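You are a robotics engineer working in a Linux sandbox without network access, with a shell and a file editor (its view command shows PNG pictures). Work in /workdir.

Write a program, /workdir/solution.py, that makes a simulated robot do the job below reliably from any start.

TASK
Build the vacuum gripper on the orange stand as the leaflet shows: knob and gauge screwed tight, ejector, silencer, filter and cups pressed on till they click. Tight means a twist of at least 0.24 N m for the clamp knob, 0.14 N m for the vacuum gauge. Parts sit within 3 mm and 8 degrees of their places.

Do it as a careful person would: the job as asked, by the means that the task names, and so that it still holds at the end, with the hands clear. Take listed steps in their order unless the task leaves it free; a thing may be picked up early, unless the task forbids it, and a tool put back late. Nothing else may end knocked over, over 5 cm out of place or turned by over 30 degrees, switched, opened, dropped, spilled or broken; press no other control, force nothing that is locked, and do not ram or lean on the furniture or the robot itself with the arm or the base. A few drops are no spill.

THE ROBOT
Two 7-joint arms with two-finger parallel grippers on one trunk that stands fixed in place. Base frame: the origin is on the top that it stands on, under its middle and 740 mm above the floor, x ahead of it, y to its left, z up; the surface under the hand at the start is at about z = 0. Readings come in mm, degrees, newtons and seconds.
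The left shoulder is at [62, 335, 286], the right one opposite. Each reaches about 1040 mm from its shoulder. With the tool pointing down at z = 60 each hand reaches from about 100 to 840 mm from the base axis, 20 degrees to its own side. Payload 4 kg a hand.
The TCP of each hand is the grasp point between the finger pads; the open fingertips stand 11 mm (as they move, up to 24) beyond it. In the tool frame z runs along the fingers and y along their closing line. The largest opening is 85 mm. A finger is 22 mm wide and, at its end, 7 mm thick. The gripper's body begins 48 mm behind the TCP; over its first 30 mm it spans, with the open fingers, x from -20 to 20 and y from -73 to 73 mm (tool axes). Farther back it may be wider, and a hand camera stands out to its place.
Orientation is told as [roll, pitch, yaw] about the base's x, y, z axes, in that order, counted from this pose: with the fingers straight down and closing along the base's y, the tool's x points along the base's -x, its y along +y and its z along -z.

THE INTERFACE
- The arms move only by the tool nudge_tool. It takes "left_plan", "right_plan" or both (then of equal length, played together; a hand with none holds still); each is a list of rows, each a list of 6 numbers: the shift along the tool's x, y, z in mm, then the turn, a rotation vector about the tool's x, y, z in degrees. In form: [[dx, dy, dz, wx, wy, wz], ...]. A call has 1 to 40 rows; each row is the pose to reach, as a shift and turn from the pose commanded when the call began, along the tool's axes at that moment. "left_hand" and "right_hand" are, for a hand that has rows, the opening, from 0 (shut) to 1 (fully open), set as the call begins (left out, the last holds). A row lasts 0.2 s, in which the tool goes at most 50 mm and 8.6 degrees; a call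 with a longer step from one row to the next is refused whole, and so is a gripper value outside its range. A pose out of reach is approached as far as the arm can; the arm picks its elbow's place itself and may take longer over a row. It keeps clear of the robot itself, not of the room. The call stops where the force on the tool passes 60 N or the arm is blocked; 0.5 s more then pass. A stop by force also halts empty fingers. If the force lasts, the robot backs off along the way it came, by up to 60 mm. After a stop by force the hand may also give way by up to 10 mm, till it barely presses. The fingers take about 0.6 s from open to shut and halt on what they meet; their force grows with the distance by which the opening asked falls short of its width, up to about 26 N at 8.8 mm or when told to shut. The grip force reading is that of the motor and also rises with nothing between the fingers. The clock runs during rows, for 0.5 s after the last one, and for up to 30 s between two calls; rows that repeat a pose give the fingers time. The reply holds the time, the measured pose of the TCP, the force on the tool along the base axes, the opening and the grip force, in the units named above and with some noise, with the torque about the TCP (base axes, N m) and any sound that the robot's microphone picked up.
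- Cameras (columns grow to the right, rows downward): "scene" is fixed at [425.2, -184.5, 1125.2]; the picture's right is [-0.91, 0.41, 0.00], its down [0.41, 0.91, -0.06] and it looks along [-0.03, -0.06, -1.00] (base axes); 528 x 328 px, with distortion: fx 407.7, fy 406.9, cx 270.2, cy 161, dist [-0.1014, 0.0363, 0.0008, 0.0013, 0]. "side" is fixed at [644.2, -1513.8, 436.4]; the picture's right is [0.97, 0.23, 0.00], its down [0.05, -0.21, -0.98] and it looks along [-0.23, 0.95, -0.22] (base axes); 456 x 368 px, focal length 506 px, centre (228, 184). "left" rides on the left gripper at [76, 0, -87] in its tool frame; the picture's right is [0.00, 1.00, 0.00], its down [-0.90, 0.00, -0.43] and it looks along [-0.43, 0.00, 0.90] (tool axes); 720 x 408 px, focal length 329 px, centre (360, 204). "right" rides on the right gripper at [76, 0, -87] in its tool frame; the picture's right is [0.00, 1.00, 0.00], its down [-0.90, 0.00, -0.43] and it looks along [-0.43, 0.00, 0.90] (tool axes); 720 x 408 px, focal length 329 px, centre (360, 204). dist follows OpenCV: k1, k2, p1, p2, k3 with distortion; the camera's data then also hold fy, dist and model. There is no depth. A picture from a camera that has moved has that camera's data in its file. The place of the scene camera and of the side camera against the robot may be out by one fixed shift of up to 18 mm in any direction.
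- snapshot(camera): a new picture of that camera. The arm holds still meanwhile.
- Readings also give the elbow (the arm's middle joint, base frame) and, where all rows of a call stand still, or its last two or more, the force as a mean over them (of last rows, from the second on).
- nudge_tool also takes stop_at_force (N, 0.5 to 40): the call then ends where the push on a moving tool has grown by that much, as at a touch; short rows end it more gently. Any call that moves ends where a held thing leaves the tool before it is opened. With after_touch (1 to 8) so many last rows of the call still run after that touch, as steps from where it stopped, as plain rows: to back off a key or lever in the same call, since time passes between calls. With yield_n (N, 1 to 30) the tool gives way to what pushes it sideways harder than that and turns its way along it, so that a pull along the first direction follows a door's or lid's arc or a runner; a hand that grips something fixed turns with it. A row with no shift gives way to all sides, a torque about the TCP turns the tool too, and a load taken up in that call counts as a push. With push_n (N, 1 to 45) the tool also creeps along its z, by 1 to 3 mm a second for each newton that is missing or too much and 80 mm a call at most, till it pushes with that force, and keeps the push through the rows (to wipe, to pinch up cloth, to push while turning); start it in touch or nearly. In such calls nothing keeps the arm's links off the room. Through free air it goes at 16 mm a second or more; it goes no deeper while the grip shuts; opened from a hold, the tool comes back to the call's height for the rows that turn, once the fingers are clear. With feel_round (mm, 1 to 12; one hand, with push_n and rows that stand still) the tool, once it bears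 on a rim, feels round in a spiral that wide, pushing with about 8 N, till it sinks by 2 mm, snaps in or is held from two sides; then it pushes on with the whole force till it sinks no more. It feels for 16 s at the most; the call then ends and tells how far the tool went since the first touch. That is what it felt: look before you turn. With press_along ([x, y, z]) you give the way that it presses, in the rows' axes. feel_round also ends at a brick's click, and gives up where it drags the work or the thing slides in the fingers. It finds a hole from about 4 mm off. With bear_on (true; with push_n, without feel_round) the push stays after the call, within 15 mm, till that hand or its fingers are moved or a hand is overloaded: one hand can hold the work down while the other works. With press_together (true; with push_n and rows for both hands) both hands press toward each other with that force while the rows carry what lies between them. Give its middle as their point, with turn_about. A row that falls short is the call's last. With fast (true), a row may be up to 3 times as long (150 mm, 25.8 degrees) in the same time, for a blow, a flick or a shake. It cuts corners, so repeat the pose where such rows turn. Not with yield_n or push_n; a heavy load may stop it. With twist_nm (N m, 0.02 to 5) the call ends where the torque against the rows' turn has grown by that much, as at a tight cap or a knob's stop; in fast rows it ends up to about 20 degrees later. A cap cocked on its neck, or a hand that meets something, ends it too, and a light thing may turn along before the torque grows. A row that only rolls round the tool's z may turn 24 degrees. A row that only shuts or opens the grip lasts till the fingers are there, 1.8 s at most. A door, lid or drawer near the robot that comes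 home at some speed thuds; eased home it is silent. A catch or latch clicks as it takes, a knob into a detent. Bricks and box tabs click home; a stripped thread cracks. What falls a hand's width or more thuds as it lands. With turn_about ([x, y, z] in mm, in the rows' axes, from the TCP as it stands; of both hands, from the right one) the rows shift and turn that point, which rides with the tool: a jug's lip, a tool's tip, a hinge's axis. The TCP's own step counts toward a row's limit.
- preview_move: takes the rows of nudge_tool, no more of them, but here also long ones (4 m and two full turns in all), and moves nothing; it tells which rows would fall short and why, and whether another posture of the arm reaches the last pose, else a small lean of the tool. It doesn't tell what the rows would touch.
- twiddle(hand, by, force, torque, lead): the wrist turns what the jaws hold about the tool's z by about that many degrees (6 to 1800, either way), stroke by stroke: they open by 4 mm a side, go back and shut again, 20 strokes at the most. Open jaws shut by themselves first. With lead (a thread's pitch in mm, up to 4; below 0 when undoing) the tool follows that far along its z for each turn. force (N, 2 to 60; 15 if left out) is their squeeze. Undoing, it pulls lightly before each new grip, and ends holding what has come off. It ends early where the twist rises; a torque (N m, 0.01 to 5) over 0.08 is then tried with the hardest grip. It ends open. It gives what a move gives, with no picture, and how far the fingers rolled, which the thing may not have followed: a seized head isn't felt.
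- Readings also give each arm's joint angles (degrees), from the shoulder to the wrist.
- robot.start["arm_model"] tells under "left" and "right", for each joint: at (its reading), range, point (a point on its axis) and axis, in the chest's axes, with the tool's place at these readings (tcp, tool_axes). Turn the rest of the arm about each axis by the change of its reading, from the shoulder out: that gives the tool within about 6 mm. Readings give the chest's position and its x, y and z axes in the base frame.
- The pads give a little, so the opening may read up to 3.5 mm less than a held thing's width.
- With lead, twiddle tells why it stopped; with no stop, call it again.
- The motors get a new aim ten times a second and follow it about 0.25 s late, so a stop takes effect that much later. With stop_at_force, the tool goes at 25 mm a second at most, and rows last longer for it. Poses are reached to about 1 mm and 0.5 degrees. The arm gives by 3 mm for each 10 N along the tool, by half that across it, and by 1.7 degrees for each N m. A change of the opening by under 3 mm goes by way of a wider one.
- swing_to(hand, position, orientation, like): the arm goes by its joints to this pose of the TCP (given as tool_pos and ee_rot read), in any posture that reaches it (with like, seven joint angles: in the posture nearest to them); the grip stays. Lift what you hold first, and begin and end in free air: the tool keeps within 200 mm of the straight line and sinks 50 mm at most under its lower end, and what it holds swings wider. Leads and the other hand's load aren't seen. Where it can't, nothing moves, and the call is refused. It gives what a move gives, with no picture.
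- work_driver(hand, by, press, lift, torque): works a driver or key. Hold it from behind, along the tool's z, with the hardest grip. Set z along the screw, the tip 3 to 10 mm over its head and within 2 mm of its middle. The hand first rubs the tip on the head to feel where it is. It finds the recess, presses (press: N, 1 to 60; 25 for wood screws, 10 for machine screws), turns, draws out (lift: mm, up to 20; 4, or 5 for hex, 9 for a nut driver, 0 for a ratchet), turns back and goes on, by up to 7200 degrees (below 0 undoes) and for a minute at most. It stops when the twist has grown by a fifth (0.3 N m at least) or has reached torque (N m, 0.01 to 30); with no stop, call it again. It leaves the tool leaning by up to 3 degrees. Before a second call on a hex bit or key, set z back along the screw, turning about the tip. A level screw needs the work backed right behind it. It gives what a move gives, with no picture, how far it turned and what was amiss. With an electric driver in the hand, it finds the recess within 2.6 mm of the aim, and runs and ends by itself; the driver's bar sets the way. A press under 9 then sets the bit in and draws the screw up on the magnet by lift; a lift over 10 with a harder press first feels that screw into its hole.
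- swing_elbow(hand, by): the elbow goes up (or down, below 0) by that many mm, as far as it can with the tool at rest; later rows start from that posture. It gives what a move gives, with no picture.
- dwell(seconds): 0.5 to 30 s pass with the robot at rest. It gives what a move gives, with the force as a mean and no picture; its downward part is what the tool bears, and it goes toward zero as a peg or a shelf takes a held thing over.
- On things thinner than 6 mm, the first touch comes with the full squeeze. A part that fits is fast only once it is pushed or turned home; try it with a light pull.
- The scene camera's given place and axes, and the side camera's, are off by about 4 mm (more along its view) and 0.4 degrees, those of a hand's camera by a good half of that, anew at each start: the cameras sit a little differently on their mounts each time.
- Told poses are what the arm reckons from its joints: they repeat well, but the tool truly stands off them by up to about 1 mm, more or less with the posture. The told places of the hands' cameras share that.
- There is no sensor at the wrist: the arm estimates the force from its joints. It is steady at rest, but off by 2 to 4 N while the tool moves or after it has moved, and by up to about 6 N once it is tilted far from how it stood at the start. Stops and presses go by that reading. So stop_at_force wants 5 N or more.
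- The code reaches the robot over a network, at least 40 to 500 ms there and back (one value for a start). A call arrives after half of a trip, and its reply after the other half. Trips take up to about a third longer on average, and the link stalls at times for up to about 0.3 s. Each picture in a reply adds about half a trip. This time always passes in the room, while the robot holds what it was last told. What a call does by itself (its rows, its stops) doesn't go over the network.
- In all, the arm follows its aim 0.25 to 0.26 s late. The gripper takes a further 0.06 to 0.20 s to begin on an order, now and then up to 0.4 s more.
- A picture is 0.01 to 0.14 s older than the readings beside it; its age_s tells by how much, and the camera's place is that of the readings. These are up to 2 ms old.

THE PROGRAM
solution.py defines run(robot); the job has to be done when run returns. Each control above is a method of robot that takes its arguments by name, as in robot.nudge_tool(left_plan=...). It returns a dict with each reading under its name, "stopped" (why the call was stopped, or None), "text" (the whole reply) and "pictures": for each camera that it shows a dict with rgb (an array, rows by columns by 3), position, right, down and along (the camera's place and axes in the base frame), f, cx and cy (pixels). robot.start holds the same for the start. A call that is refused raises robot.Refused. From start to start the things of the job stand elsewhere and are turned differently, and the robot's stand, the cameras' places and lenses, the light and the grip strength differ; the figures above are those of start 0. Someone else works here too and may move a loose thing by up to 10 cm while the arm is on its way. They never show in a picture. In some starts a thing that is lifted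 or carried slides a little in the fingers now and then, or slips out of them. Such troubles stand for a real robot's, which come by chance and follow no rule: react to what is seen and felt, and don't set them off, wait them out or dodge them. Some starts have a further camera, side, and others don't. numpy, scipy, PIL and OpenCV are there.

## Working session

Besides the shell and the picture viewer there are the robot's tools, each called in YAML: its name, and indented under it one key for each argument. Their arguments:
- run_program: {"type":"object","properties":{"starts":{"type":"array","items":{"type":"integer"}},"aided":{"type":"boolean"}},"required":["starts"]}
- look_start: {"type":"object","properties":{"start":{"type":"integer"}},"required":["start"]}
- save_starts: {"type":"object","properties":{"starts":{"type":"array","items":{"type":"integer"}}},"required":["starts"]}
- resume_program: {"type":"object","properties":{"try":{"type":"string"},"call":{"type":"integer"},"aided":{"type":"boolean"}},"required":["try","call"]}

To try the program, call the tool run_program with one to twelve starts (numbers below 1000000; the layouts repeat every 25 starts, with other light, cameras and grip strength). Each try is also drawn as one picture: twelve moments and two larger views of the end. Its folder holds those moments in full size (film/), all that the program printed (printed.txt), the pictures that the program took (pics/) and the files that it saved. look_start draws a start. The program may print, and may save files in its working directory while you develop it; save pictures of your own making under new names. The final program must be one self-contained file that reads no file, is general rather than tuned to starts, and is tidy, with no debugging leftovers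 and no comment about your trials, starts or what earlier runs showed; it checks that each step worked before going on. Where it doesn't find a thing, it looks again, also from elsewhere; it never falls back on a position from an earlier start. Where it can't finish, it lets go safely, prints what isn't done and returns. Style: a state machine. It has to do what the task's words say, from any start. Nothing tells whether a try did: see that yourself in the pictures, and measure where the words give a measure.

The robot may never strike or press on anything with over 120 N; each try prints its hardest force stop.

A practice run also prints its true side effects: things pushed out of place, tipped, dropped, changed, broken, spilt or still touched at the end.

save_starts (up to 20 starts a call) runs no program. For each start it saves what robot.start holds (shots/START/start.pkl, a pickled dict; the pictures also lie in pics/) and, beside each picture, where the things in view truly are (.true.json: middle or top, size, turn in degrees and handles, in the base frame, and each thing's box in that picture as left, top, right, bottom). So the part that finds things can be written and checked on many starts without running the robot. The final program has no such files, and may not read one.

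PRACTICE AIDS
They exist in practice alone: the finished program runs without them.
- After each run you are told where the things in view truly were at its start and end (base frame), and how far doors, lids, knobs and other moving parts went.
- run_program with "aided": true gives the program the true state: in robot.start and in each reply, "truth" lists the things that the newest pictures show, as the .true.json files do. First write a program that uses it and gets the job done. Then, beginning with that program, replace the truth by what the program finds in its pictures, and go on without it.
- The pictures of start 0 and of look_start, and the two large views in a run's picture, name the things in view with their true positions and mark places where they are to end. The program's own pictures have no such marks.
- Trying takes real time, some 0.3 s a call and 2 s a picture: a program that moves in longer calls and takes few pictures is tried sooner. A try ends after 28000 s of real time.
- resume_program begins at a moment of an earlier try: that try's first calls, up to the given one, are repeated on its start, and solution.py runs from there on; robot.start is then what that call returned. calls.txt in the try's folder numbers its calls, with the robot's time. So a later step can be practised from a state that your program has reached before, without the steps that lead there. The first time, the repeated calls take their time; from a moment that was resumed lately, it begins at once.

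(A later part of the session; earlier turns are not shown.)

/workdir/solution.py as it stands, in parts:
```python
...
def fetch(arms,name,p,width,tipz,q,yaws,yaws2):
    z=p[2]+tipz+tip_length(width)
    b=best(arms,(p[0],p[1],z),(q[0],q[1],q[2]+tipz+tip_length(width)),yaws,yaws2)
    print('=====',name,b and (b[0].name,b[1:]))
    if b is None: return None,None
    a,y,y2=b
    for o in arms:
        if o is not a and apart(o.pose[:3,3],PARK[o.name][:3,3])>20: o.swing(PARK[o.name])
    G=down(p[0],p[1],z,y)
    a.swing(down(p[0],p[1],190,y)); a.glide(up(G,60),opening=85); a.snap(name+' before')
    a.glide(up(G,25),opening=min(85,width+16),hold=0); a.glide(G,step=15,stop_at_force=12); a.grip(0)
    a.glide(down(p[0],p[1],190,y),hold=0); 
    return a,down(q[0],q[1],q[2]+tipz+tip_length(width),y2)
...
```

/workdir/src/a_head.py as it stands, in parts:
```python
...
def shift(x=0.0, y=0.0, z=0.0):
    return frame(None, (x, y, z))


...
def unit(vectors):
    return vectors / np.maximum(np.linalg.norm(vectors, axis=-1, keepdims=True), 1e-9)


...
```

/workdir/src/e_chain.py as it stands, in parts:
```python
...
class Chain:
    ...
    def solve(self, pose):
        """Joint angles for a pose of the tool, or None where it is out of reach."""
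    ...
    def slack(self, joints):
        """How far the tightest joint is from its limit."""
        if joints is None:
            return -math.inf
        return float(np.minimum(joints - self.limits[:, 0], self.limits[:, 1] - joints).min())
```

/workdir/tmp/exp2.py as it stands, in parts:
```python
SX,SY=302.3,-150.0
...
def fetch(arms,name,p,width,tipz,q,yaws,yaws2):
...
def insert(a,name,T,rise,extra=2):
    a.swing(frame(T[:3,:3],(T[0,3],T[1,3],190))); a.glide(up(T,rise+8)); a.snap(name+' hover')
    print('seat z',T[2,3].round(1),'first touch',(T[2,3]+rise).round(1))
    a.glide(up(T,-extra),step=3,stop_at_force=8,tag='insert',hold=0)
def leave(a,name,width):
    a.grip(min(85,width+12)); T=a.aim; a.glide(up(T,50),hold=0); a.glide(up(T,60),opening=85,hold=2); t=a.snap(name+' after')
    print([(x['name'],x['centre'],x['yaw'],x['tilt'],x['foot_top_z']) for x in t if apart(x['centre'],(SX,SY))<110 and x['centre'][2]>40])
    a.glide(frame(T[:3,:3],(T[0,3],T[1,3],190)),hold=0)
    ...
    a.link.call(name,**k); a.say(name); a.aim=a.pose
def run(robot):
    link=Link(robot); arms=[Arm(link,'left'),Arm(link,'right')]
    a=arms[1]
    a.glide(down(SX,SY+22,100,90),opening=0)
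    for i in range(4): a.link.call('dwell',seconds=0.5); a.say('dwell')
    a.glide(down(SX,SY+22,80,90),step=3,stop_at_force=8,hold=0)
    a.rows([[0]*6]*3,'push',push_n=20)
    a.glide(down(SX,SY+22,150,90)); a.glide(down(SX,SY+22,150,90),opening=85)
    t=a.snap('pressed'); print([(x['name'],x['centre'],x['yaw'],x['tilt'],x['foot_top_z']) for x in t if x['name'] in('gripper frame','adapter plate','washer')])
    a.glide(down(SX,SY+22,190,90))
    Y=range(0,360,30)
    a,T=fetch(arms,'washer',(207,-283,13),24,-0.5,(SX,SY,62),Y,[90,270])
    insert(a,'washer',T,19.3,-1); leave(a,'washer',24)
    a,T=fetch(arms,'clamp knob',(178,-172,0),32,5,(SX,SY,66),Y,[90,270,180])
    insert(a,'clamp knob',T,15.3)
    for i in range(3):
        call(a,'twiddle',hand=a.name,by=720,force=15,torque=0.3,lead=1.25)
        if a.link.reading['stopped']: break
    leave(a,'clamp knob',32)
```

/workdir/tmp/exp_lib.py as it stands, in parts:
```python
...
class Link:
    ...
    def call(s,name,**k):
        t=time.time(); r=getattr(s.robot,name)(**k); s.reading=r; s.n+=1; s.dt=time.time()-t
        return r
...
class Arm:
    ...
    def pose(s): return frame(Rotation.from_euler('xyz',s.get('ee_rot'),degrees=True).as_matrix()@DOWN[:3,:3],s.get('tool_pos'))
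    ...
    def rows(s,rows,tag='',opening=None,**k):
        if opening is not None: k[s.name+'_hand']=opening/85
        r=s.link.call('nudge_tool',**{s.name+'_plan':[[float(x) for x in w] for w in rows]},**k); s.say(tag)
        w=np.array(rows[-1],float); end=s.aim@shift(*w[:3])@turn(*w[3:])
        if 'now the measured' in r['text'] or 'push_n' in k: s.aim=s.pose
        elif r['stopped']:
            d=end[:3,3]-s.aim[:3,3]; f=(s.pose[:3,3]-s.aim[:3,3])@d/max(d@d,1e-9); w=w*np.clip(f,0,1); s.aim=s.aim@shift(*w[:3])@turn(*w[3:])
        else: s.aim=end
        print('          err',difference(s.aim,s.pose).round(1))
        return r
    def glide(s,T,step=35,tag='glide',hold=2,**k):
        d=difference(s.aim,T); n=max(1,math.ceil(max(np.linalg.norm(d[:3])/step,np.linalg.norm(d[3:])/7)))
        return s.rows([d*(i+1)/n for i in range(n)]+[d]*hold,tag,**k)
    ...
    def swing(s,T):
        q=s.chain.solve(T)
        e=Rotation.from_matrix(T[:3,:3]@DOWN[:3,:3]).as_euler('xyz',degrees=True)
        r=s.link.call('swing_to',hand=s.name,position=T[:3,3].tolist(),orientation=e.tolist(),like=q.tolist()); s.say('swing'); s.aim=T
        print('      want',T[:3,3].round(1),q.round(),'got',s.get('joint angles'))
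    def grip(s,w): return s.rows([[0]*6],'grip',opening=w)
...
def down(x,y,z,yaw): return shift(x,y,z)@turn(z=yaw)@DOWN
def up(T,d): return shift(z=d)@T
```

```bash
cd /workdir; d=$(ls -d runs/* | tail -1); echo $d; cut -c1-520 $d/printed.txt
```

```text
runs/010_start8
  1 t=122.7/0.7 glide      r p=[ 301.5 -127.8  100.2] r=[ 0.1 -0.3 89.8] F=[ 1.3 -0.6  0.8] T=[0.02 0.17 0.11] w=0.0 g=28.1 
          err [-0.2  0.8 -0.2 -0.1 -0.3  0.2]
  2 t=123.8/1.0 dwell      r p=[ 301.6 -127.7  100.3] r=[ 0.1 -0.3 89.8] F=[ 1.2 -0.5  0.9] T=[-0.07  0.14  0.11] w=0.0 g=27.9 
  3 t=124.9/0.5 dwell      r p=[ 301.6 -127.8  100.3] r=[ 0.1 -0.3 89.8] F=[ 1.2 -0.4  1.1] T=[-0.08  0.14  0.14] w=0.0 g=27.9 
  4 t=126.0/0.5 dwell      r p=[ 301.6 -127.8  100.3] r=[ 0.1 -0.3 89.8] F=[ 0.9 -0.5  1.3] T=[-0.08  0.11  0.12] w=0.0 g=28.3 
  5 t=127.1/0.5 dwell      r p=[ 301.6 -127.8  100.3] r=[ 0.1 -0.3 89.8] F=[ 1.  -0.4  1. ] T=[-0.1   0.11  0.15] w=0.0 g=28.2 
  6 t=129.1/1.2 glide      r p=[ 301.7 -127.2   89.7] r=[ 0.1 -0.2 89.8] F=[-1.3 -0.8  2.6] T=[ 0.11 -0.04 -0.13] w=0.0 g=27.9 stopped in row 6 (right hand): the force on the tool changed by as much as was asked; the commanded pose now lies on the row's line, as far along as the tool got
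          err [-0.8  0.6  0.  -0.1 -0.2  0.2]
  7 t=130.3/1.1 push       r p=[ 301.9 -126.9   89.2] r=[ 0.1 -0.1 89.8] F=[-4.3 -1.1 21.9] T=[-0.15  0.07 -0.16] w=0.0 g=25.5 
          err [0. 0. 0. 0. 0. 0.]
  8 t=131.7/1.3 glide      r p=[ 302.6 -128.2  142.2] r=[ 0.1 -0.1 89.8] F=[-0.8 -0.3 -1.2] T=[-0.03 -0.07 -0.02] w=0.0 g=28.9 
          err [ 0.2 -0.3  7.8 -0.1 -0.1  0.2]
  9 t=133.5/0.6 glide      r p=[ 302.6 -128.2  142.1] r=[ 0.1 -0.1 89.8] F=[-0.7  0.  -1.3] T=[-0.06 -0.05 -0.05] w=85.1 g=0.0 
          err [ 0.2 -0.3  7.9 -0.1 -0.1  0.2]
[('adapter plate', [302.0, -150.0, 48.0], -91.0, 3, [40.0, 56.0]), ('gripper frame', [303.0, -149.0, 83.0], -90.0, 3, [47.0, 118.0])]
 11 t=135.1/0.5 glide      r p=[ 302.6 -128.3  182.2] r=[ 0.1 -0.1 89.8] F=[ 0.9 -1.3  0.4] T=[-0.02  0.25  0.04] w=85.1 g=0.1 
          err [ 0.3 -0.3  7.8 -0.1 -0.1  0.2]
===== washer ('left', (90, 90))
 12 t=142.3/2.5 swing      r p=[ 200.  -560.4  329.9] r=[ -0.2  -0.1 119.8] F=[ 2.3 -2.4  0. ] T=[ 0.34  0.35 -0.08] w=85.1 g=0.1 
      want [ 200. -560.  330.] [-59.  -5.  -0. 107.   0.  78.  -1.] got [-54.2  -5.3   4.5 107.3   0.3  78.   -1.6]
 13 t=147.2/2.2 swing      l p=[ 206.8 -283.   189.5] r=[ 0.   0.1 90.1] F=[1.9 2.  1. ] T=[-0.2   0.48 -0.03] w=85.1 g=0.0 
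      want [ 207. -283.  190.] [76. 50.  0. 51. -0. 79. 14.] got [75.9 49.8 -1.4 51.   1.1 79.1 12.9]
 14 t=148.9/0.6 glide      l p=[ 207.1 -282.9   95.5] r=[ 0.   0.2 90.2] F=[ 1.2  1.4 -0.7] T=[-0.19  0.34 -0.04] w=85.1 g=0.0 
          err [-0.1 -0.1  0.9  0.   0.2 -0.2]
 16 t=150.4/0.5 glide      l p=[ 206.6 -282.7   61.5] r=[ 0.1  0.  90.1] F=[-0.3  1.2 -0.7] T=[-0.12  0.01 -0.02] w=40.3 g=0.0 
          err [-0.3  0.4 -0.1 -0.1  0.  -0.1]
 17 t=152.4/1.0 glide      l p=[ 206.8 -283.3   36. ] r=[ 0.1  0.  90.1] F=[0.9 1.7 2.1] T=[-0.35  0.24  0.04] w=40.3 g=0.0 
          err [ 0.3  0.2  0.4 -0.1  0.  -0.1]
 18 t=153.4/0.5 grip       l p=[ 206.8 -283.3   36. ] r=[ 0.1  0.  90.1] F=[0.8 1.7 2.1] T=[-0.36  0.25  0.04] w=24.0 g=34.9 
          err [ 0.3  0.2  0.4 -0.1  0.  -0.1]
 19 t=155.0/0.9 glide      l p=[ 207.4 -282.4  190.2] r=[ 0.1 -0.1 90.1] F=[ 0.3  2.  -0.4] T=[-0.34  0.11 -0.13] w=24.0 g=35.2 
          err [-0.6 -0.4 -0.2 -0.1 -0.1 -0.1]
 20 t=157.1/1.1 swing      l p=[ 302.1 -150.   190. ] r=[ 0.1  0.  90.1] F=[ 1.2  1.6 -0.6] T=[-0.28  0.25 -0.2 ] w=24.0 g=35.2 
      want [ 302.3 -150.   190. ] [63. 36.  0. 77. -0. 67. 27.] got [61.4 36.5 -2.8 77.   1.6 66.6 25.6]
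 21 t=158.7/0.8 glide      l p=[ 302.7 -150.   113. ] r=[ 0.1  0.  90.1] F=[ 0.3  1.9 -0.4] T=[-0.34  0.09 -0.11] w=24.0 g=34.9 
          err [-0.  -0.4 -0.3 -0.1  0.  -0.1]
seat z 85.4 first touch 104.7
 23 t=161.6/1.6 insert     l p=[ 302.6 -150.    90.4] r=[ 0.2  0.  90.1] F=[0.9 3.4 1. ] T=[-0.46  0.24 -0.05] w=24.0 g=34.8 stopped in row 9 (left hand): the force on the tool changed by as much as was asked; the commanded pose now lies on the row's line, as far along as the tool got
          err [ 0.  -0.3  0.  -0.2  0.  -0.1]
 24 t=162.6/0.7 grip       l p=[ 302.6 -149.9   90.2] r=[ 0.2  0.  90.1] F=[ 1.2  3.  -0.4] T=[-0.44  0.23 -0.02] w=36.8 g=0.1 
          err [-0.1 -0.3  0.2 -0.2  0.  -0.1]
 25 t=163.6/0.4 glide      l p=[ 302.6 -150.1  140.3] r=[ 0.1  0.1 90.1] F=[-0.2  2.7 -1.5] T=[-0.35  0.06 -0.06] w=36.8 g=0.2 
          err [ 0.1 -0.3  0.1 -0.1  0.1 -0.1]
 26 t=164.8/0.5 glide      l p=[ 302.5 -149.7  150.6] r=[ 0.1  0.1 90.1] F=[-0.5  2.9 -2.3] T=[-0.45  0.08 -0.04] w=85.1 g=0.0 
          err [-0.3 -0.2 -0.2 -0.1  0.1 -0.1]
[('adapter plate', [302.0, -150.0, 48.0], -91.0, 3, [40.0, 56.0]), ('gripper frame', [303.0, -149.0, 83.0], -90.0, 3, [47.0, 118.0]), ('washer', [303.0, -150.0, 68.0], -62.0, 3, [65.0, 71.0])]
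 28 t=165.9/0.4 glide      l p=[ 302.  -149.5  190.2] r=[ 0.1  0.1 90.1] F=[ 0.   2.1 -1.6] T=[-0.15 -0.01 -0.09] w=85.1 g=0.1 
          err [-0.5  0.3 -0.2 -0.1  0.1 -0.1]
===== clamp knob ('left', (90, 90))
 29 t=167.4/0.6 swing      l p=[ 177.6 -171.7  189.8] r=[ 0.   0.  90.1] F=[1.2 0.7 0.1] T=[-0.21  0.28  0.  ] w=85.1 g=0.0 
      want [ 178. -172.  190.] [77. 34.  0. 82. -0. 64. 13.] got [75.3 33.6 -2.2 82.3  1.4 64.1 12.1]
 30 t=169.0/0.9 glide      l p=[ 178.1 -171.3   88.2] r=[ 0.1  0.  90.1] F=[0.3 0.6 0.3] T=[-0.11  0.    0.03] w=85.1 g=0.1 
          err [-0.7 -0.1  0.2 -0.1  0.  -0.1]
 32 t=170.5/0.5 glide      l p=[ 178.  -171.9   53.5] r=[ 0.1  0.1 90.1] F=[0.6 2.2 0.5] T=[-0.41  0.15 -0.08] w=48.3 g=0.1 
          err [-0.1  0.  -0.1 -0.1  0.1 -0.1]
 33 t=172.6/0.7 glide      l p=[ 178.  -171.9   28.4] r=[ 0.1  0.1 90.1] F=[-0.2  1.8  0.4] T=[-0.28 -0.04 -0.15] w=48.3 g=0.0 
          err [-0.1  0.  -0.  -0.1  0.1 -0.1]
 34 t=174.3/0.8 grip       l p=[ 178.  -171.8   28.2] r=[ 0.1  0.1 90.1] F=[-0.4  1.7  0.4] T=[-0.27 -0.07 -0.14] w=32.0 g=34.9 
          err [-0.2  0.   0.2 -0.1  0.1 -0.1]
 35 t=176.0/1.0 glide      l p=[ 178.3 -172.5  190.9] r=[ 0.1  0.1 90.1] F=[0.4 0.7 0. ] T=[-0.12  0.25 -0.11] w=32.0 g=34.6 
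          err [ 0.5 -0.3 -0.9 -0.1  0.1 -0.1]
 36 t=177.6/0.9 swing      l p=[ 302.4 -149.6  189.4] r=[ 0.2  0.  90.1] F=[ 0.   1.9 -0.5] T=[-0.24  0.05  0.  ] w=32.0 g=34.4 
      want [ 302.3 -150.   190. ] [63. 36.  0. 77. -0. 67. 27.] got [61.4 36.5 -2.8 77.1  1.6 66.5 25.6]
 37 t=179.2/1.4 glide      l p=[ 302.4 -149.5  117.4] r=[ 0.1  0.1 90.1] F=[ 0.6  1.8 -0.3] T=[-0.26  0.22 -0.11] w=32.0 g=34.4 
          err [-0.5 -0.1  0.3 -0.1  0.1 -0.1]
seat z 94.4 first touch 109.7
 39 t=181.6/1.4 insert     l p=[ 302.1 -150.   103.5] r=[ 0.1  0.1 90.1] F=[-0.3  1.1  1.1] T=[-0.14  0.05 -0.06] w=32.0 g=34.4 stopped in row 8 (left hand): the force on the tool changed by as much as was asked; the commanded pose now lies on the row's line, as far along as the tool got
          err [ 0.   0.2  0.  -0.1  0.1 -0.1]
 40 t=241.9/36.6 twiddle    l p=[ 302.1 -149.9  101.4] r=[ 0.2 -0.4 89.9] F=[ 0.4  1.4 -0.2] T=[-0.15  0.1  -0.07] w=48.0 g=0.0 fingers rolled: 720.0 | strokes: 6
 41 t=303.4/35.2 twiddle    l p=[ 302.3 -149.6   99. ] r=[ 0.3 -0.4 90.3] F=[ 0.   2.3 -0.4] T=[-0.38 -0.03 -0.24] w=48.0 g=0.0 fingers rolled: 720.0 | strokes: 6
 42 t=320.4/15.5 twiddle    l p=[ 301.8 -150.    99.1] r=[ 0.3  0.4 -2.8] F=[ 0.8  1.4 -0.4] T=[-0.16  0.19 -0.09] w=47.7 g=0.1 fingers rolled: 135.0 | strokes: 3 | stopped: the twist at the wrist rose to the torque asked for
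 43 t=321.8/1.6 grip       l p=[ 301.8 -150.    99. ] r=[ 0.3  0.4 -2.8] F=[ 0.7  1.7 -0.5] T=[-0.22  0.17 -0.11] w=44.5 g=0.0 
          err [-0.  -0.   0.1  0.   0.   0. ]
 44 t=322.8/0.7 glide      l p=[ 301.7 -149.6  149.3] r=[ 0.2  0.4 -2.7] F=[ 0.3  0.7 -0.3] T=[-0.2   0.14 -0.11] w=44.5 g=0.0 
          err [ 0.1  0.4 -0.2  0.1  0.  -0.1]
 45 t=324.0/1.1 glide      l p=[ 301.7 -149.4  159.3] r=[ 0.3  0.4 -2.8] F=[ 0.4  1.2 -1. ] T=[-0.29  0.17 -0.15] w=84.8 g=0.1 
          err [ 0.1  0.6 -0.2  0.   0.   0. ]
[('adapter plate', [302.0, -150.0, 48.0], -90.0, 3, [40.0, 56.0]), ('gripper frame', [303.0, -149.0, 83.0], -90.0, 3, [48.0, 118.0]), ('clamp knob', [302.0, -150.0, 78.0], -146.0, 0, [70.0, 86.0])]
 47 t=325.0/0.5 glide      l p=[ 301.8 -149.7  190. ] r=[ 0.2  0.4 -2.8] F=[ 0.1  2.9 -0.7] T=[-0.56  0.07 -0.04] w=84.8 g=0.0 
          err [ 0.   0.3  0.   0.1 -0.  -0. ]
```

```bash
cd /workdir; python3 - <<'EOF'
s=open('tmp/exp2.py').read()
s=s[:s.index('def run(robot)')]
s=s.replace("a.glide(up(T,50),hold=0); a.glide(up(T,60),opening=85,hold=2)","a.glide(up(T,50),hold=0); a.aim=a.pose; a.glide(up(T,60),opening=85,hold=2)")
s=s.replace("and x['centre'][2]>40]","and x['centre'][2]>40 and x['name'] in (name,'gripper frame')]")
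s+='''
def at(x,y,z): return (SX+y,SY-x,z)
def press(a):
    for f in (10,16,22,30):
        r=a.rows([[0]*6]*3,'push%d'%f,push_n=f)
    a.aim=a.pose@shift(z=10)
    a.glide(a.pose@shift(z=-2.5),tag='pull',hold=3)
def run(robot):
    link=Link(robot); arms=[Arm(link,'left'),Arm(link,'right')]
    Y=range(0,360,30)
    a,T=fetch(arms,'stem sleeve',(270,-183,8),18,14,(210,-30,0),[45,225],Y); insert(a,'stem sleeve',T,0); leave(a,'stem sleeve',18)
    a,T=fetch(arms,'adapter plate',(200,-378,0),54,2,(SX,SY,40),[59],[90]); insert(a,'adapter plate',T,41.3); leave(a,'adapter plate',54)
    a,T=fetch(arms,'gripper frame',(166,146,0),52,1.5,(SX,SY,52),[220],[90]); insert(a,'gripper frame',T,29.3); leave(a,'gripper frame',52)
    a,T=fetch(arms,'washer',(207,-283,13),24,-0.5,(SX,SY,62),Y,[90,270]); insert(a,'washer',T,19.3,1); leave(a,'washer',24)
    a,T=fetch(arms,'clamp knob',(178,-172,0),32,5,(SX,SY,66),Y,[0,330]); insert(a,'clamp knob',T,15.3)
    for i in range(12):
        n=10; r=a.rows([[0,0,0,0,0,22*(j+1)] for j in range(n)],'stroke',twist_nm=0.15)
        if r['stopped']: break
        a.grip(41); a.rows([[0,0,0.76,0,0,-22*(j+1)] for j in range(n)],'back'); a.grip(0)
    call(a,'twiddle',hand=a.name,by=720,force=15,torque=0.3,lead=1.25)
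    leave(a,'clamp knob',32)
    a,T=fetch(arms,'vacuum gauge',(311,-253,0),33,11,at(58.5,0,62),Y,[90,270]); insert(a,'vacuum gauge',T,9)
    for i in range(3):
        call(a,'twiddle',hand=a.name,by=720,force=15,torque=0.18,lead=1.0)
        if a.link.reading['stopped']: break
    leave(a,'vacuum gauge',33)
    a,T=fetch(arms,'ejector',(124,-33,0),22,6,at(-46.7,0,62),[150,165,180,195],[90,270]); insert(a,'ejector',T,9.3); press(a); leave(a,'ejector',22)
    a,T=fetch(arms,'silencer',(412,-95,0),16,5,at(-46.7,0,87),[0,180,90,270],[90,270]); insert(a,'silencer',T,9); press(a); leave(a,'silencer',16)
    a,T=fetch(arms,'air filter',(397,-267,0),21,12,at(-89,0,62),[0,180],[90,270]); insert(a,'air filter',T,9.3); press(a); leave(a,'air filter',21)
    a,T=fetch(arms,'stem sleeve',(210,-30,0),18,18,at(-89,48.5,62),[0,180],[0,180]); insert(a,'stem sleeve',T,48); leave(a,'stem sleeve',18)
    a,T=fetch(arms,'suction cup',(322,-316,9),32,8,at(-89,48.5,98),Y,[0,180]); insert(a,'suction cup',T,12); press(a); leave(a,'suction cup',32)
'''
open('tmp/exp3.py','w').write(s)
EOF
sed -i "s/        print('          err',difference(s.aim,s.pose).round(1))/        pass/" tmp/exp_lib.py
cat src/a_head.py src/b_shapes.py src/c_kit.py src/d_hand.py src/e_chain.py tmp/exp_lib.py tmp/exp3.py > solution.py
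```

```text
(no output)
```

run_program:
  starts: [8]
  aided: true

```text
start 8: the program crashed; ended at 42 s after 18 calls; force stops 0; side effects: none; picture: runs/011_start8/film.png
truly, at the start (base frame, mm): adapter plate middle [200.0, -378.0, 6.0], turned -121.0 degrees; gripper frame middle [166.0, 146.0, 29.0], turned 40.0 degrees; stem sleeve middle [210.0, -99.0, 18.0], turned 132.0 degrees; stem sleeve middle [575.0, 216.0, 18.0], turned 134.0 degrees; stem sleeve middle [339.0, 322.0, 18.0], turned 23.0 degrees; stem sleeve middle [270.0, -183.0, 26.0], turned 171.0 degrees; clamp knob middle [178.0, -172.0, 8.0], turned -2.0 degrees; vacuum gauge middle [311.0, -253.0, 14.0], turned -176.0 degrees; ejector middle [124.0, -33.0, 17.0], turned 128.0 degrees; silencer middle [412.0, -95.0, 12.0], turned 179.0 degrees; air filter middle [397.0, -267.0, 16.0], turned -66.0 degrees; suction cup middle [97.0, -241.0, 14.0], turned -49.0 degrees; suction cup middle [456.0, -562.0, 14.0], turned 71.0 degrees; suction cup middle [322.0, -318.0, 23.0], turned -147.0 degrees; suction cup middle [202.0, -456.0, 14.0], turned 129.0 degrees; leaflet middle [548.0, -87.0, 133.0], turned -90.0 degrees
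truly, at the end (base frame, mm): adapter plate middle [200.0, -378.0, 6.0], turned -121.0 degrees; gripper frame middle [166.0, 146.0, 29.0], turned 40.0 degrees; washer middle [207.0, -283.0, 15.0], turned -61.0 degrees; stem sleeve middle [210.0, -99.0, 18.0], turned 132.0 degrees; stem sleeve middle [575.0, 216.0, 18.0], turned 134.0 degrees; stem sleeve middle [339.0, 322.0, 18.0], turned 23.0 degrees; stem sleeve middle [210.0, -30.0, 18.0], turned -175.0 degrees; clamp knob middle [178.0, -172.0, 8.0], turned -2.0 degrees; vacuum gauge middle [311.0, -253.0, 14.0], turned -176.0 degrees; ejector middle [124.0, -33.0, 17.0], turned 128.0 degrees; silencer middle [412.0, -95.0, 12.0], turned 179.0 degrees; air filter middle [397.0, -267.0, 16.0], turned -66.0 degrees; suction cup middle [97.0, -241.0, 14.0], turned -49.0 degrees; suction cup middle [456.0, -562.0, 14.0], turned 71.0 degrees; suction cup middle [322.0, -318.0, 23.0], turned -147.0 degrees; suction cup middle [202.0, -456.0, 14.0], turned 129.0 degrees
  0.26 -0.18] w=17.6 g=34.9 
  8 t=24.0/1.6 glide      r p=[ 269.5 -183.4  189.9] r=[  -0.1   -0.1 -135.2] F=[ 0.2 -1.5  0.2] T=[0.23 0.1  0.01] w=17.6 g=34.6 
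  9 t=26.2/1.7 swing      r p=[210.  -30.3 189.4] r=[  -0.1    0.1 -120. ] F=[ 2.3 -1.4  0.1] T=[0.22 0.26 0.01] w=17.6 g=35.3 
      want [210. -30. 190.] [ 63.  12.  -0. 116.   0.  51.  -3.] got [ 60.2  12.5  -3.5 116.5   0.9  50.9  -4.1]
 10 t=28.2/1.5 glide      r p=[210.  -30.3  46.3] r=[  -0.1    0.1 -120. ] F=[ 0.3 -2.3  1.5] T=[0.3  0.03 0.05] w=17.6 g=34.4 
seat z 38.2 first touch 38.2
 12 t=29.8/1.3 insert     r p=[210.2 -30.4  38.1] r=[  -0.1    0.1 -120. ] F=[ 0.1 -2.5  6.7] T=[ 0.16  0.06 -0.1 ] w=17.6 g=34.8 
 13 t=31.4/1.2 grip       r p=[210.1 -30.7  38. ] r=[  -0.1    0.1 -120. ] F=[ 0.8 -1.6  1.1] T=[ 0.17  0.1  -0.09] w=30.4 g=0.2 
 14 t=32.4/0.6 glide      r p=[209.8 -30.2  86.1] r=[  -0.1    0.2 -120. ] F=[ 0.8 -2.4 -1.3] T=[ 0.23  0.15 -0.13] w=30.4 g=0.1 
 15 t=34.1/0.9 glide      r p=[210.  -29.8  96.5] r=[   0.3   -0.1 -120. ] F=[ 0.5 -1.6 -1. ] T=[ 0.19  0.   -0.32] w=84.8 g=0.0 
[]
 17 t=35.5/0.6 glide      r p=[210.2 -29.6 190.7] r=[   0.3    0.  -120. ] F=[ 1.6 -0.7  0. ] T=[-0.01  0.28 -0.12] w=84.8 g=0.0 
===== adapter plate ('left', (59, 90))
 18 t=41.7/3.6 swing      r p=[ 199.6 -559.9  329.5] r=[ -0.1   0.  119.8] F=[ 0.5 -1.1  0.9] T=[0.12 0.28 0.06] w=84.8 g=0.2 
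      want [ 200. -560.  330.] [-59.  -5.  -0. 107.   0.  78.  -1.] got [-59.3  -5.2  -0.2 107.3  -0.1  77.9  -1. ]
Traceback (most recent call last):
  File "solution.py", line 438, in run
    a,T=fetch(arms,'adapter plate',(200,-378,0),54,2,(SX,SY,40),[59],[90]); insert(a,'adapter plate',T,41.3); leave(a,'adapter plate',54)
        ~~~~~^^^^^^^^^^^^^^^^^^^^^^^^^^^^^^^^^^^^^^^^^^^^^^^^^^^^^^^^^^^^^
  File "solution.py", line 413, in fetch
    a.swing(down(p[0],p[1],190,y)); a.glide(up(G,60),opening=85); a.snap(name+' before')
    ~~~~~~~^^^^^^^^^^^^^^^^^^^^^^^
  File "solution.py", line 382, in swing
    r=s.link.call('swing_to',hand=s.name,position=T[:3,3].tolist(),orientation=e.tolist(),like=q.tolist()); s.say('swing'); s.aim=T
                                                                                               ^^^^^^^^
AttributeError: 'NoneType' object has no attribute 'tolist'
```

```bash
cd /workdir; d=$(ls -d runs/* | tail -1); echo $d; grep -v -e ' glide ' -e 'want' -e ' swing ' -e ' back ' $d/printed.txt | sed -e 's/the commanded pose now lies.*//; s/the force on the tool changed by as much as was asked/touch/; s/T=\[[^]]*\]//' | tr -s ' ' | cut -c1-300
```

```text
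runs/011_start8
===== stem sleeve ('right', (225, 240))
 7 t=22.4/1.2 grip r p=[ 269.6 -183.2 46.2] r=[ -0.1 -0.1 -135.1] F=[ 1.4 -2.1 0.7] w=17.6 g=34.9 
seat z 38.2 first touch 38.2
 12 t=29.8/1.3 insert r p=[210.2 -30.4 38.1] r=[ -0.1 0.1 -120. ] F=[ 0.1 -2.5 6.7] w=17.6 g=34.8 
 13 t=31.4/1.2 grip r p=[210.1 -30.7 38. ] r=[ -0.1 0.1 -120. ] F=[ 0.8 -1.6 1.1] w=30.4 g=0.2 
[]
===== adapter plate ('left', (59, 90))
Traceback (most recent call last):
 File "solution.py", line 438, in run
 a,T=fetch(arms,'adapter plate',(200,-378,0),54,2,(SX,SY,40),[59],[90]); insert(a,'adapter plate',T,41.3); leave(a,'adapter plate',54)
 ~~~~~^^^^^^^^^^^^^^^^^^^^^^^^^^^^^^^^^^^^^^^^^^^^^^^^^^^^^^^^^^^^^
 File "solution.py", line 413, in fetch
 a.swing(down(p[0],p[1],190,y)); a.glide(up(G,60),opening=85); a.snap(name+' before')
 ~~~~~~~^^^^^^^^^^^^^^^^^^^^^^^
 File "solution.py", line 382, in swing
 r=s.link.call('swing_to',hand=s.name,position=T[:3,3].tolist(),orientation=e.tolist(),like=q.tolist()); s.say('swing'); s.aim=T
 ^^^^^^^^
AttributeError: 'NoneType' object has no attribute 'tolist'
```

```bash
cd /workdir; python3 - <<'EOF'
s=open('tmp/exp3.py').read()
s=s.replace("a.swing(down(p[0],p[1],190,y)); a.glide(up(G,60),opening=85)","H=down(p[0],p[1],190,y)\n    if a.chain.slack(a.chain.solve(H))<12: H[:2,3]+=unit(a.chain.shoulder[:2]-H[:2,3])*60\n    a.swing(H); a.glide(up(G,60),opening=85)")
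s=s.replace("a.glide(down(p[0],p[1],190,y),hold=0); ","a.glide(up(G,50),hold=0); a.glide(H,hold=0)")
s=s.replace("    a,T=fetch(arms,'stem sleeve',(270,-183,8),18,14,(210,-30,0),[45,225],Y); insert(a,'stem sleeve',T,0); leave(a,'stem sleeve',18)\n","")
open('tmp/exp3.py','w').write(s)
EOF
cat src/a_head.py src/b_shapes.py src/c_kit.py src/d_hand.py src/e_chain.py tmp/exp_lib.py tmp/exp3.py > solution.py
```

```text
(no output)
```

resume_program:
  try: "011_start8"
  call: 18
  aided: true

```text
start 8: the program ran to its end; ended at 467 s after 237 calls; force stops 0; side effects: none; picture: runs/012_start8/film.png
truly, at the start (base frame, mm): adapter plate middle [200.0, -378.0, 6.0], turned -121.0 degrees; gripper frame middle [166.0, 146.0, 29.0], turned 40.0 degrees; stem sleeve middle [210.0, -99.0, 18.0], turned 132.0 degrees; stem sleeve middle [575.0, 216.0, 18.0], turned 134.0 degrees; stem sleeve middle [339.0, 322.0, 18.0], turned 23.0 degrees; stem sleeve middle [270.0, -183.0, 26.0], turned 171.0 degrees; clamp knob middle [178.0, -172.0, 8.0], turned -2.0 degrees; vacuum gauge middle [311.0, -253.0, 14.0], turned -176.0 degrees; ejector middle [124.0, -33.0, 17.0], turned 128.0 degrees; silencer middle [412.0, -95.0, 12.0], turned 179.0 degrees; air filter middle [397.0, -267.0, 16.0], turned -66.0 degrees; suction cup middle [97.0, -241.0, 14.0], turned -49.0 degrees; suction cup middle [456.0, -562.0, 14.0], turned 71.0 degrees; suction cup middle [322.0, -318.0, 23.0], turned -147.0 degrees; suction cup middle [202.0, -456.0, 14.0], turned 129.0 degrees; leaflet middle [548.0, -87.0, 133.0], turned -90.0 degrees
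truly, at the end (base frame, mm): adapter plate middle [303.0, -151.0, 46.0], turned -91.0 degrees; gripper frame middle [301.0, -151.0, 81.0], turned -94.0 degrees; washer middle [302.0, -150.0, 66.0], turned -66.0 degrees; stem sleeve middle [210.0, -99.0, 18.0], turned 132.0 degrees; stem sleeve middle [575.0, 216.0, 18.0], turned 134.0 degrees; stem sleeve middle [339.0, 322.0, 18.0], turned 23.0 degrees; stem sleeve middle [304.0, -29.0, 8.0], turned 145.0 degrees; clamp knob middle [302.0, -150.0, 76.0], turned -110.0 degrees; vacuum gauge middle [311.0, -253.0, 14.0], turned -176.0 degrees; ejector middle [305.0, -105.0, 81.0], turned 70.0 degrees; silencer middle [305.0, -105.0, 102.0], turned 180.0 degrees; air filter middle [195.0, 91.0, 11.0], turned 34.0 degrees; suction cup middle [97.0, -241.0, 14.0], turned -49.0 degrees; suction cup middle [456.0, -562.0, 14.0], turned 71.0 degrees; suction cup middle [342.0, 21.0, 12.0], turned -112.0 degrees; suction cup middle [202.0, -456.0, 14.0], turned 129.0 degrees
 T=[-0.5   0.27 -0.1 ] w=48.3 g=0.0 
220 t=445.3/1.8 glide      l p=[ 321.8 -316.1   40.1] r=[  0.2  -0.2 120.2] F=[ 1.1  2.  -2.2] T=[-0.46  0.34 -0.05] w=48.3 g=0.0 
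221 t=446.5/1.3 grip       l p=[ 321.6 -316.2   40.4] r=[ -0.2  -0.1 120.2] F=[ 0.9  1.7 -2.6] T=[-0.43  0.29 -0.06] w=31.7 g=34.9 
222 t=447.5/1.3 glide      l p=[ 321.8 -316.    90.5] r=[ -0.2  -0.1 120.2] F=[ 1.2  2.  -1.5] T=[-0.44  0.24 -0.14] w=31.7 g=34.5 
223 t=448.7/1.6 glide      l p=[ 321.5 -315.6  189.8] r=[ -0.2  -0.1 120.2] F=[ 1.1  0.8 -1.4] T=[-0.23  0.3  -0.1 ] w=31.7 g=34.5 
224 t=452.8/5.4 swing      l p=[350.4 -60.5 190.1] r=[ -0.1  -0.1 179.9] F=[-0.5  0.8 -1.6] T=[-0.1   0.   -0.06] w=31.7 g=35.1 
      want [350.8 -61.  190. ] [ 53.  30.   0.  88.  -0.  61. -53.] got [ 53.1  30.1  -0.1  88.4   0.   61.6 -53.1]
225 t=454.2/1.8 glide      l p=[350.5 -61.4 149.2] r=[ -0.1  -0.1 179.9] F=[-0.7  3.2 -2. ] T=[-0.52  0.08 -0.1 ] w=31.7 g=34.9 
seat z 129.4 first touch 141.4
227 t=456.2/3.0 insert     l p=[350.6 -61.4 141.3] r=[  0.1   0.  179.9] F=[-0.9  2.4 -0.7] T=[-0.38  0.12 -0.13] w=31.7 g=35.2 stopped in row 6 (left hand): the force on the tool changed by as much as was asked; the commanded pose now lies on the row's line, as far along as the tool got
228 t=457.4/2.6 push10     l p=[350.7 -61.6 141.2] r=[  0.3   0.2 179.9] F=[-2.9  5.8 11.4] T=[-0.35  0.09 -0.12] w=31.7 g=34.8 
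229 t=458.6/2.5 push16     l p=[350.8 -61.7 141.1] r=[  0.5   0.3 179.9] F=[-2.9  4.7 14.6] T=[-0.4   0.08 -0.08] w=31.7 g=35.0 
230 t=459.9/2.5 push22     l p=[351.  -62.  141.1] r=[  0.6   0.4 179.9] F=[-4.   6.6 21.6] T=[-0.4   0.14 -0.09] w=31.7 g=34.8 
231 t=461.1/3.0 push30     l p=[351.4 -62.5 141. ] r=[  0.7   0.5 179.9] F=[-6.2  8.2 29. ] T=[-0.31  0.04 -0.06] w=31.7 g=34.9 
232 t=462.5/3.0 pull       l p=[351.7 -62.6 141.3] r=[  0.5   0.3 179.8] F=[-0.7  1.3  6.4] T=[-0.46  0.11 -0.09] w=31.7 g=35.4 
233 t=463.9/2.3 grip       l p=[351.4 -62.2 141.2] r=[  0.5   0.2 179.8] F=[ 0.6  1.5 -2.3] T=[-0.32  0.24 -0.09] w=44.5 g=0.0 heard: thud
234 t=464.9/1.1 glide      l p=[351.1 -61.5 185.9] r=[  0.1   0.2 179.8] F=[ 1.5  1.1 -3.1] T=[-0.22  0.31 -0.12] w=44.5 g=0.2 
235 t=466.1/1.2 glide      l p=[351.2 -62.9 203.5] r=[   0.7    0.3 -179.8] F=[ 0.8  1.  -2.1] T=[-0.18  0.24 -0.14] w=84.8 g=0.0 
[('gripper frame', [301.0, -151.0, 81.0], -94.0, 0, [52.0, 110.0])]
237 t=467.1/1.0 glide      l p=[351.3 -63.  190.4] r=[   0.7    0.3 -179.8] F=[ 1.3  1.7 -0.1] T=[-0.41  0.33 -0.09] w=84.8 g=0.0
```

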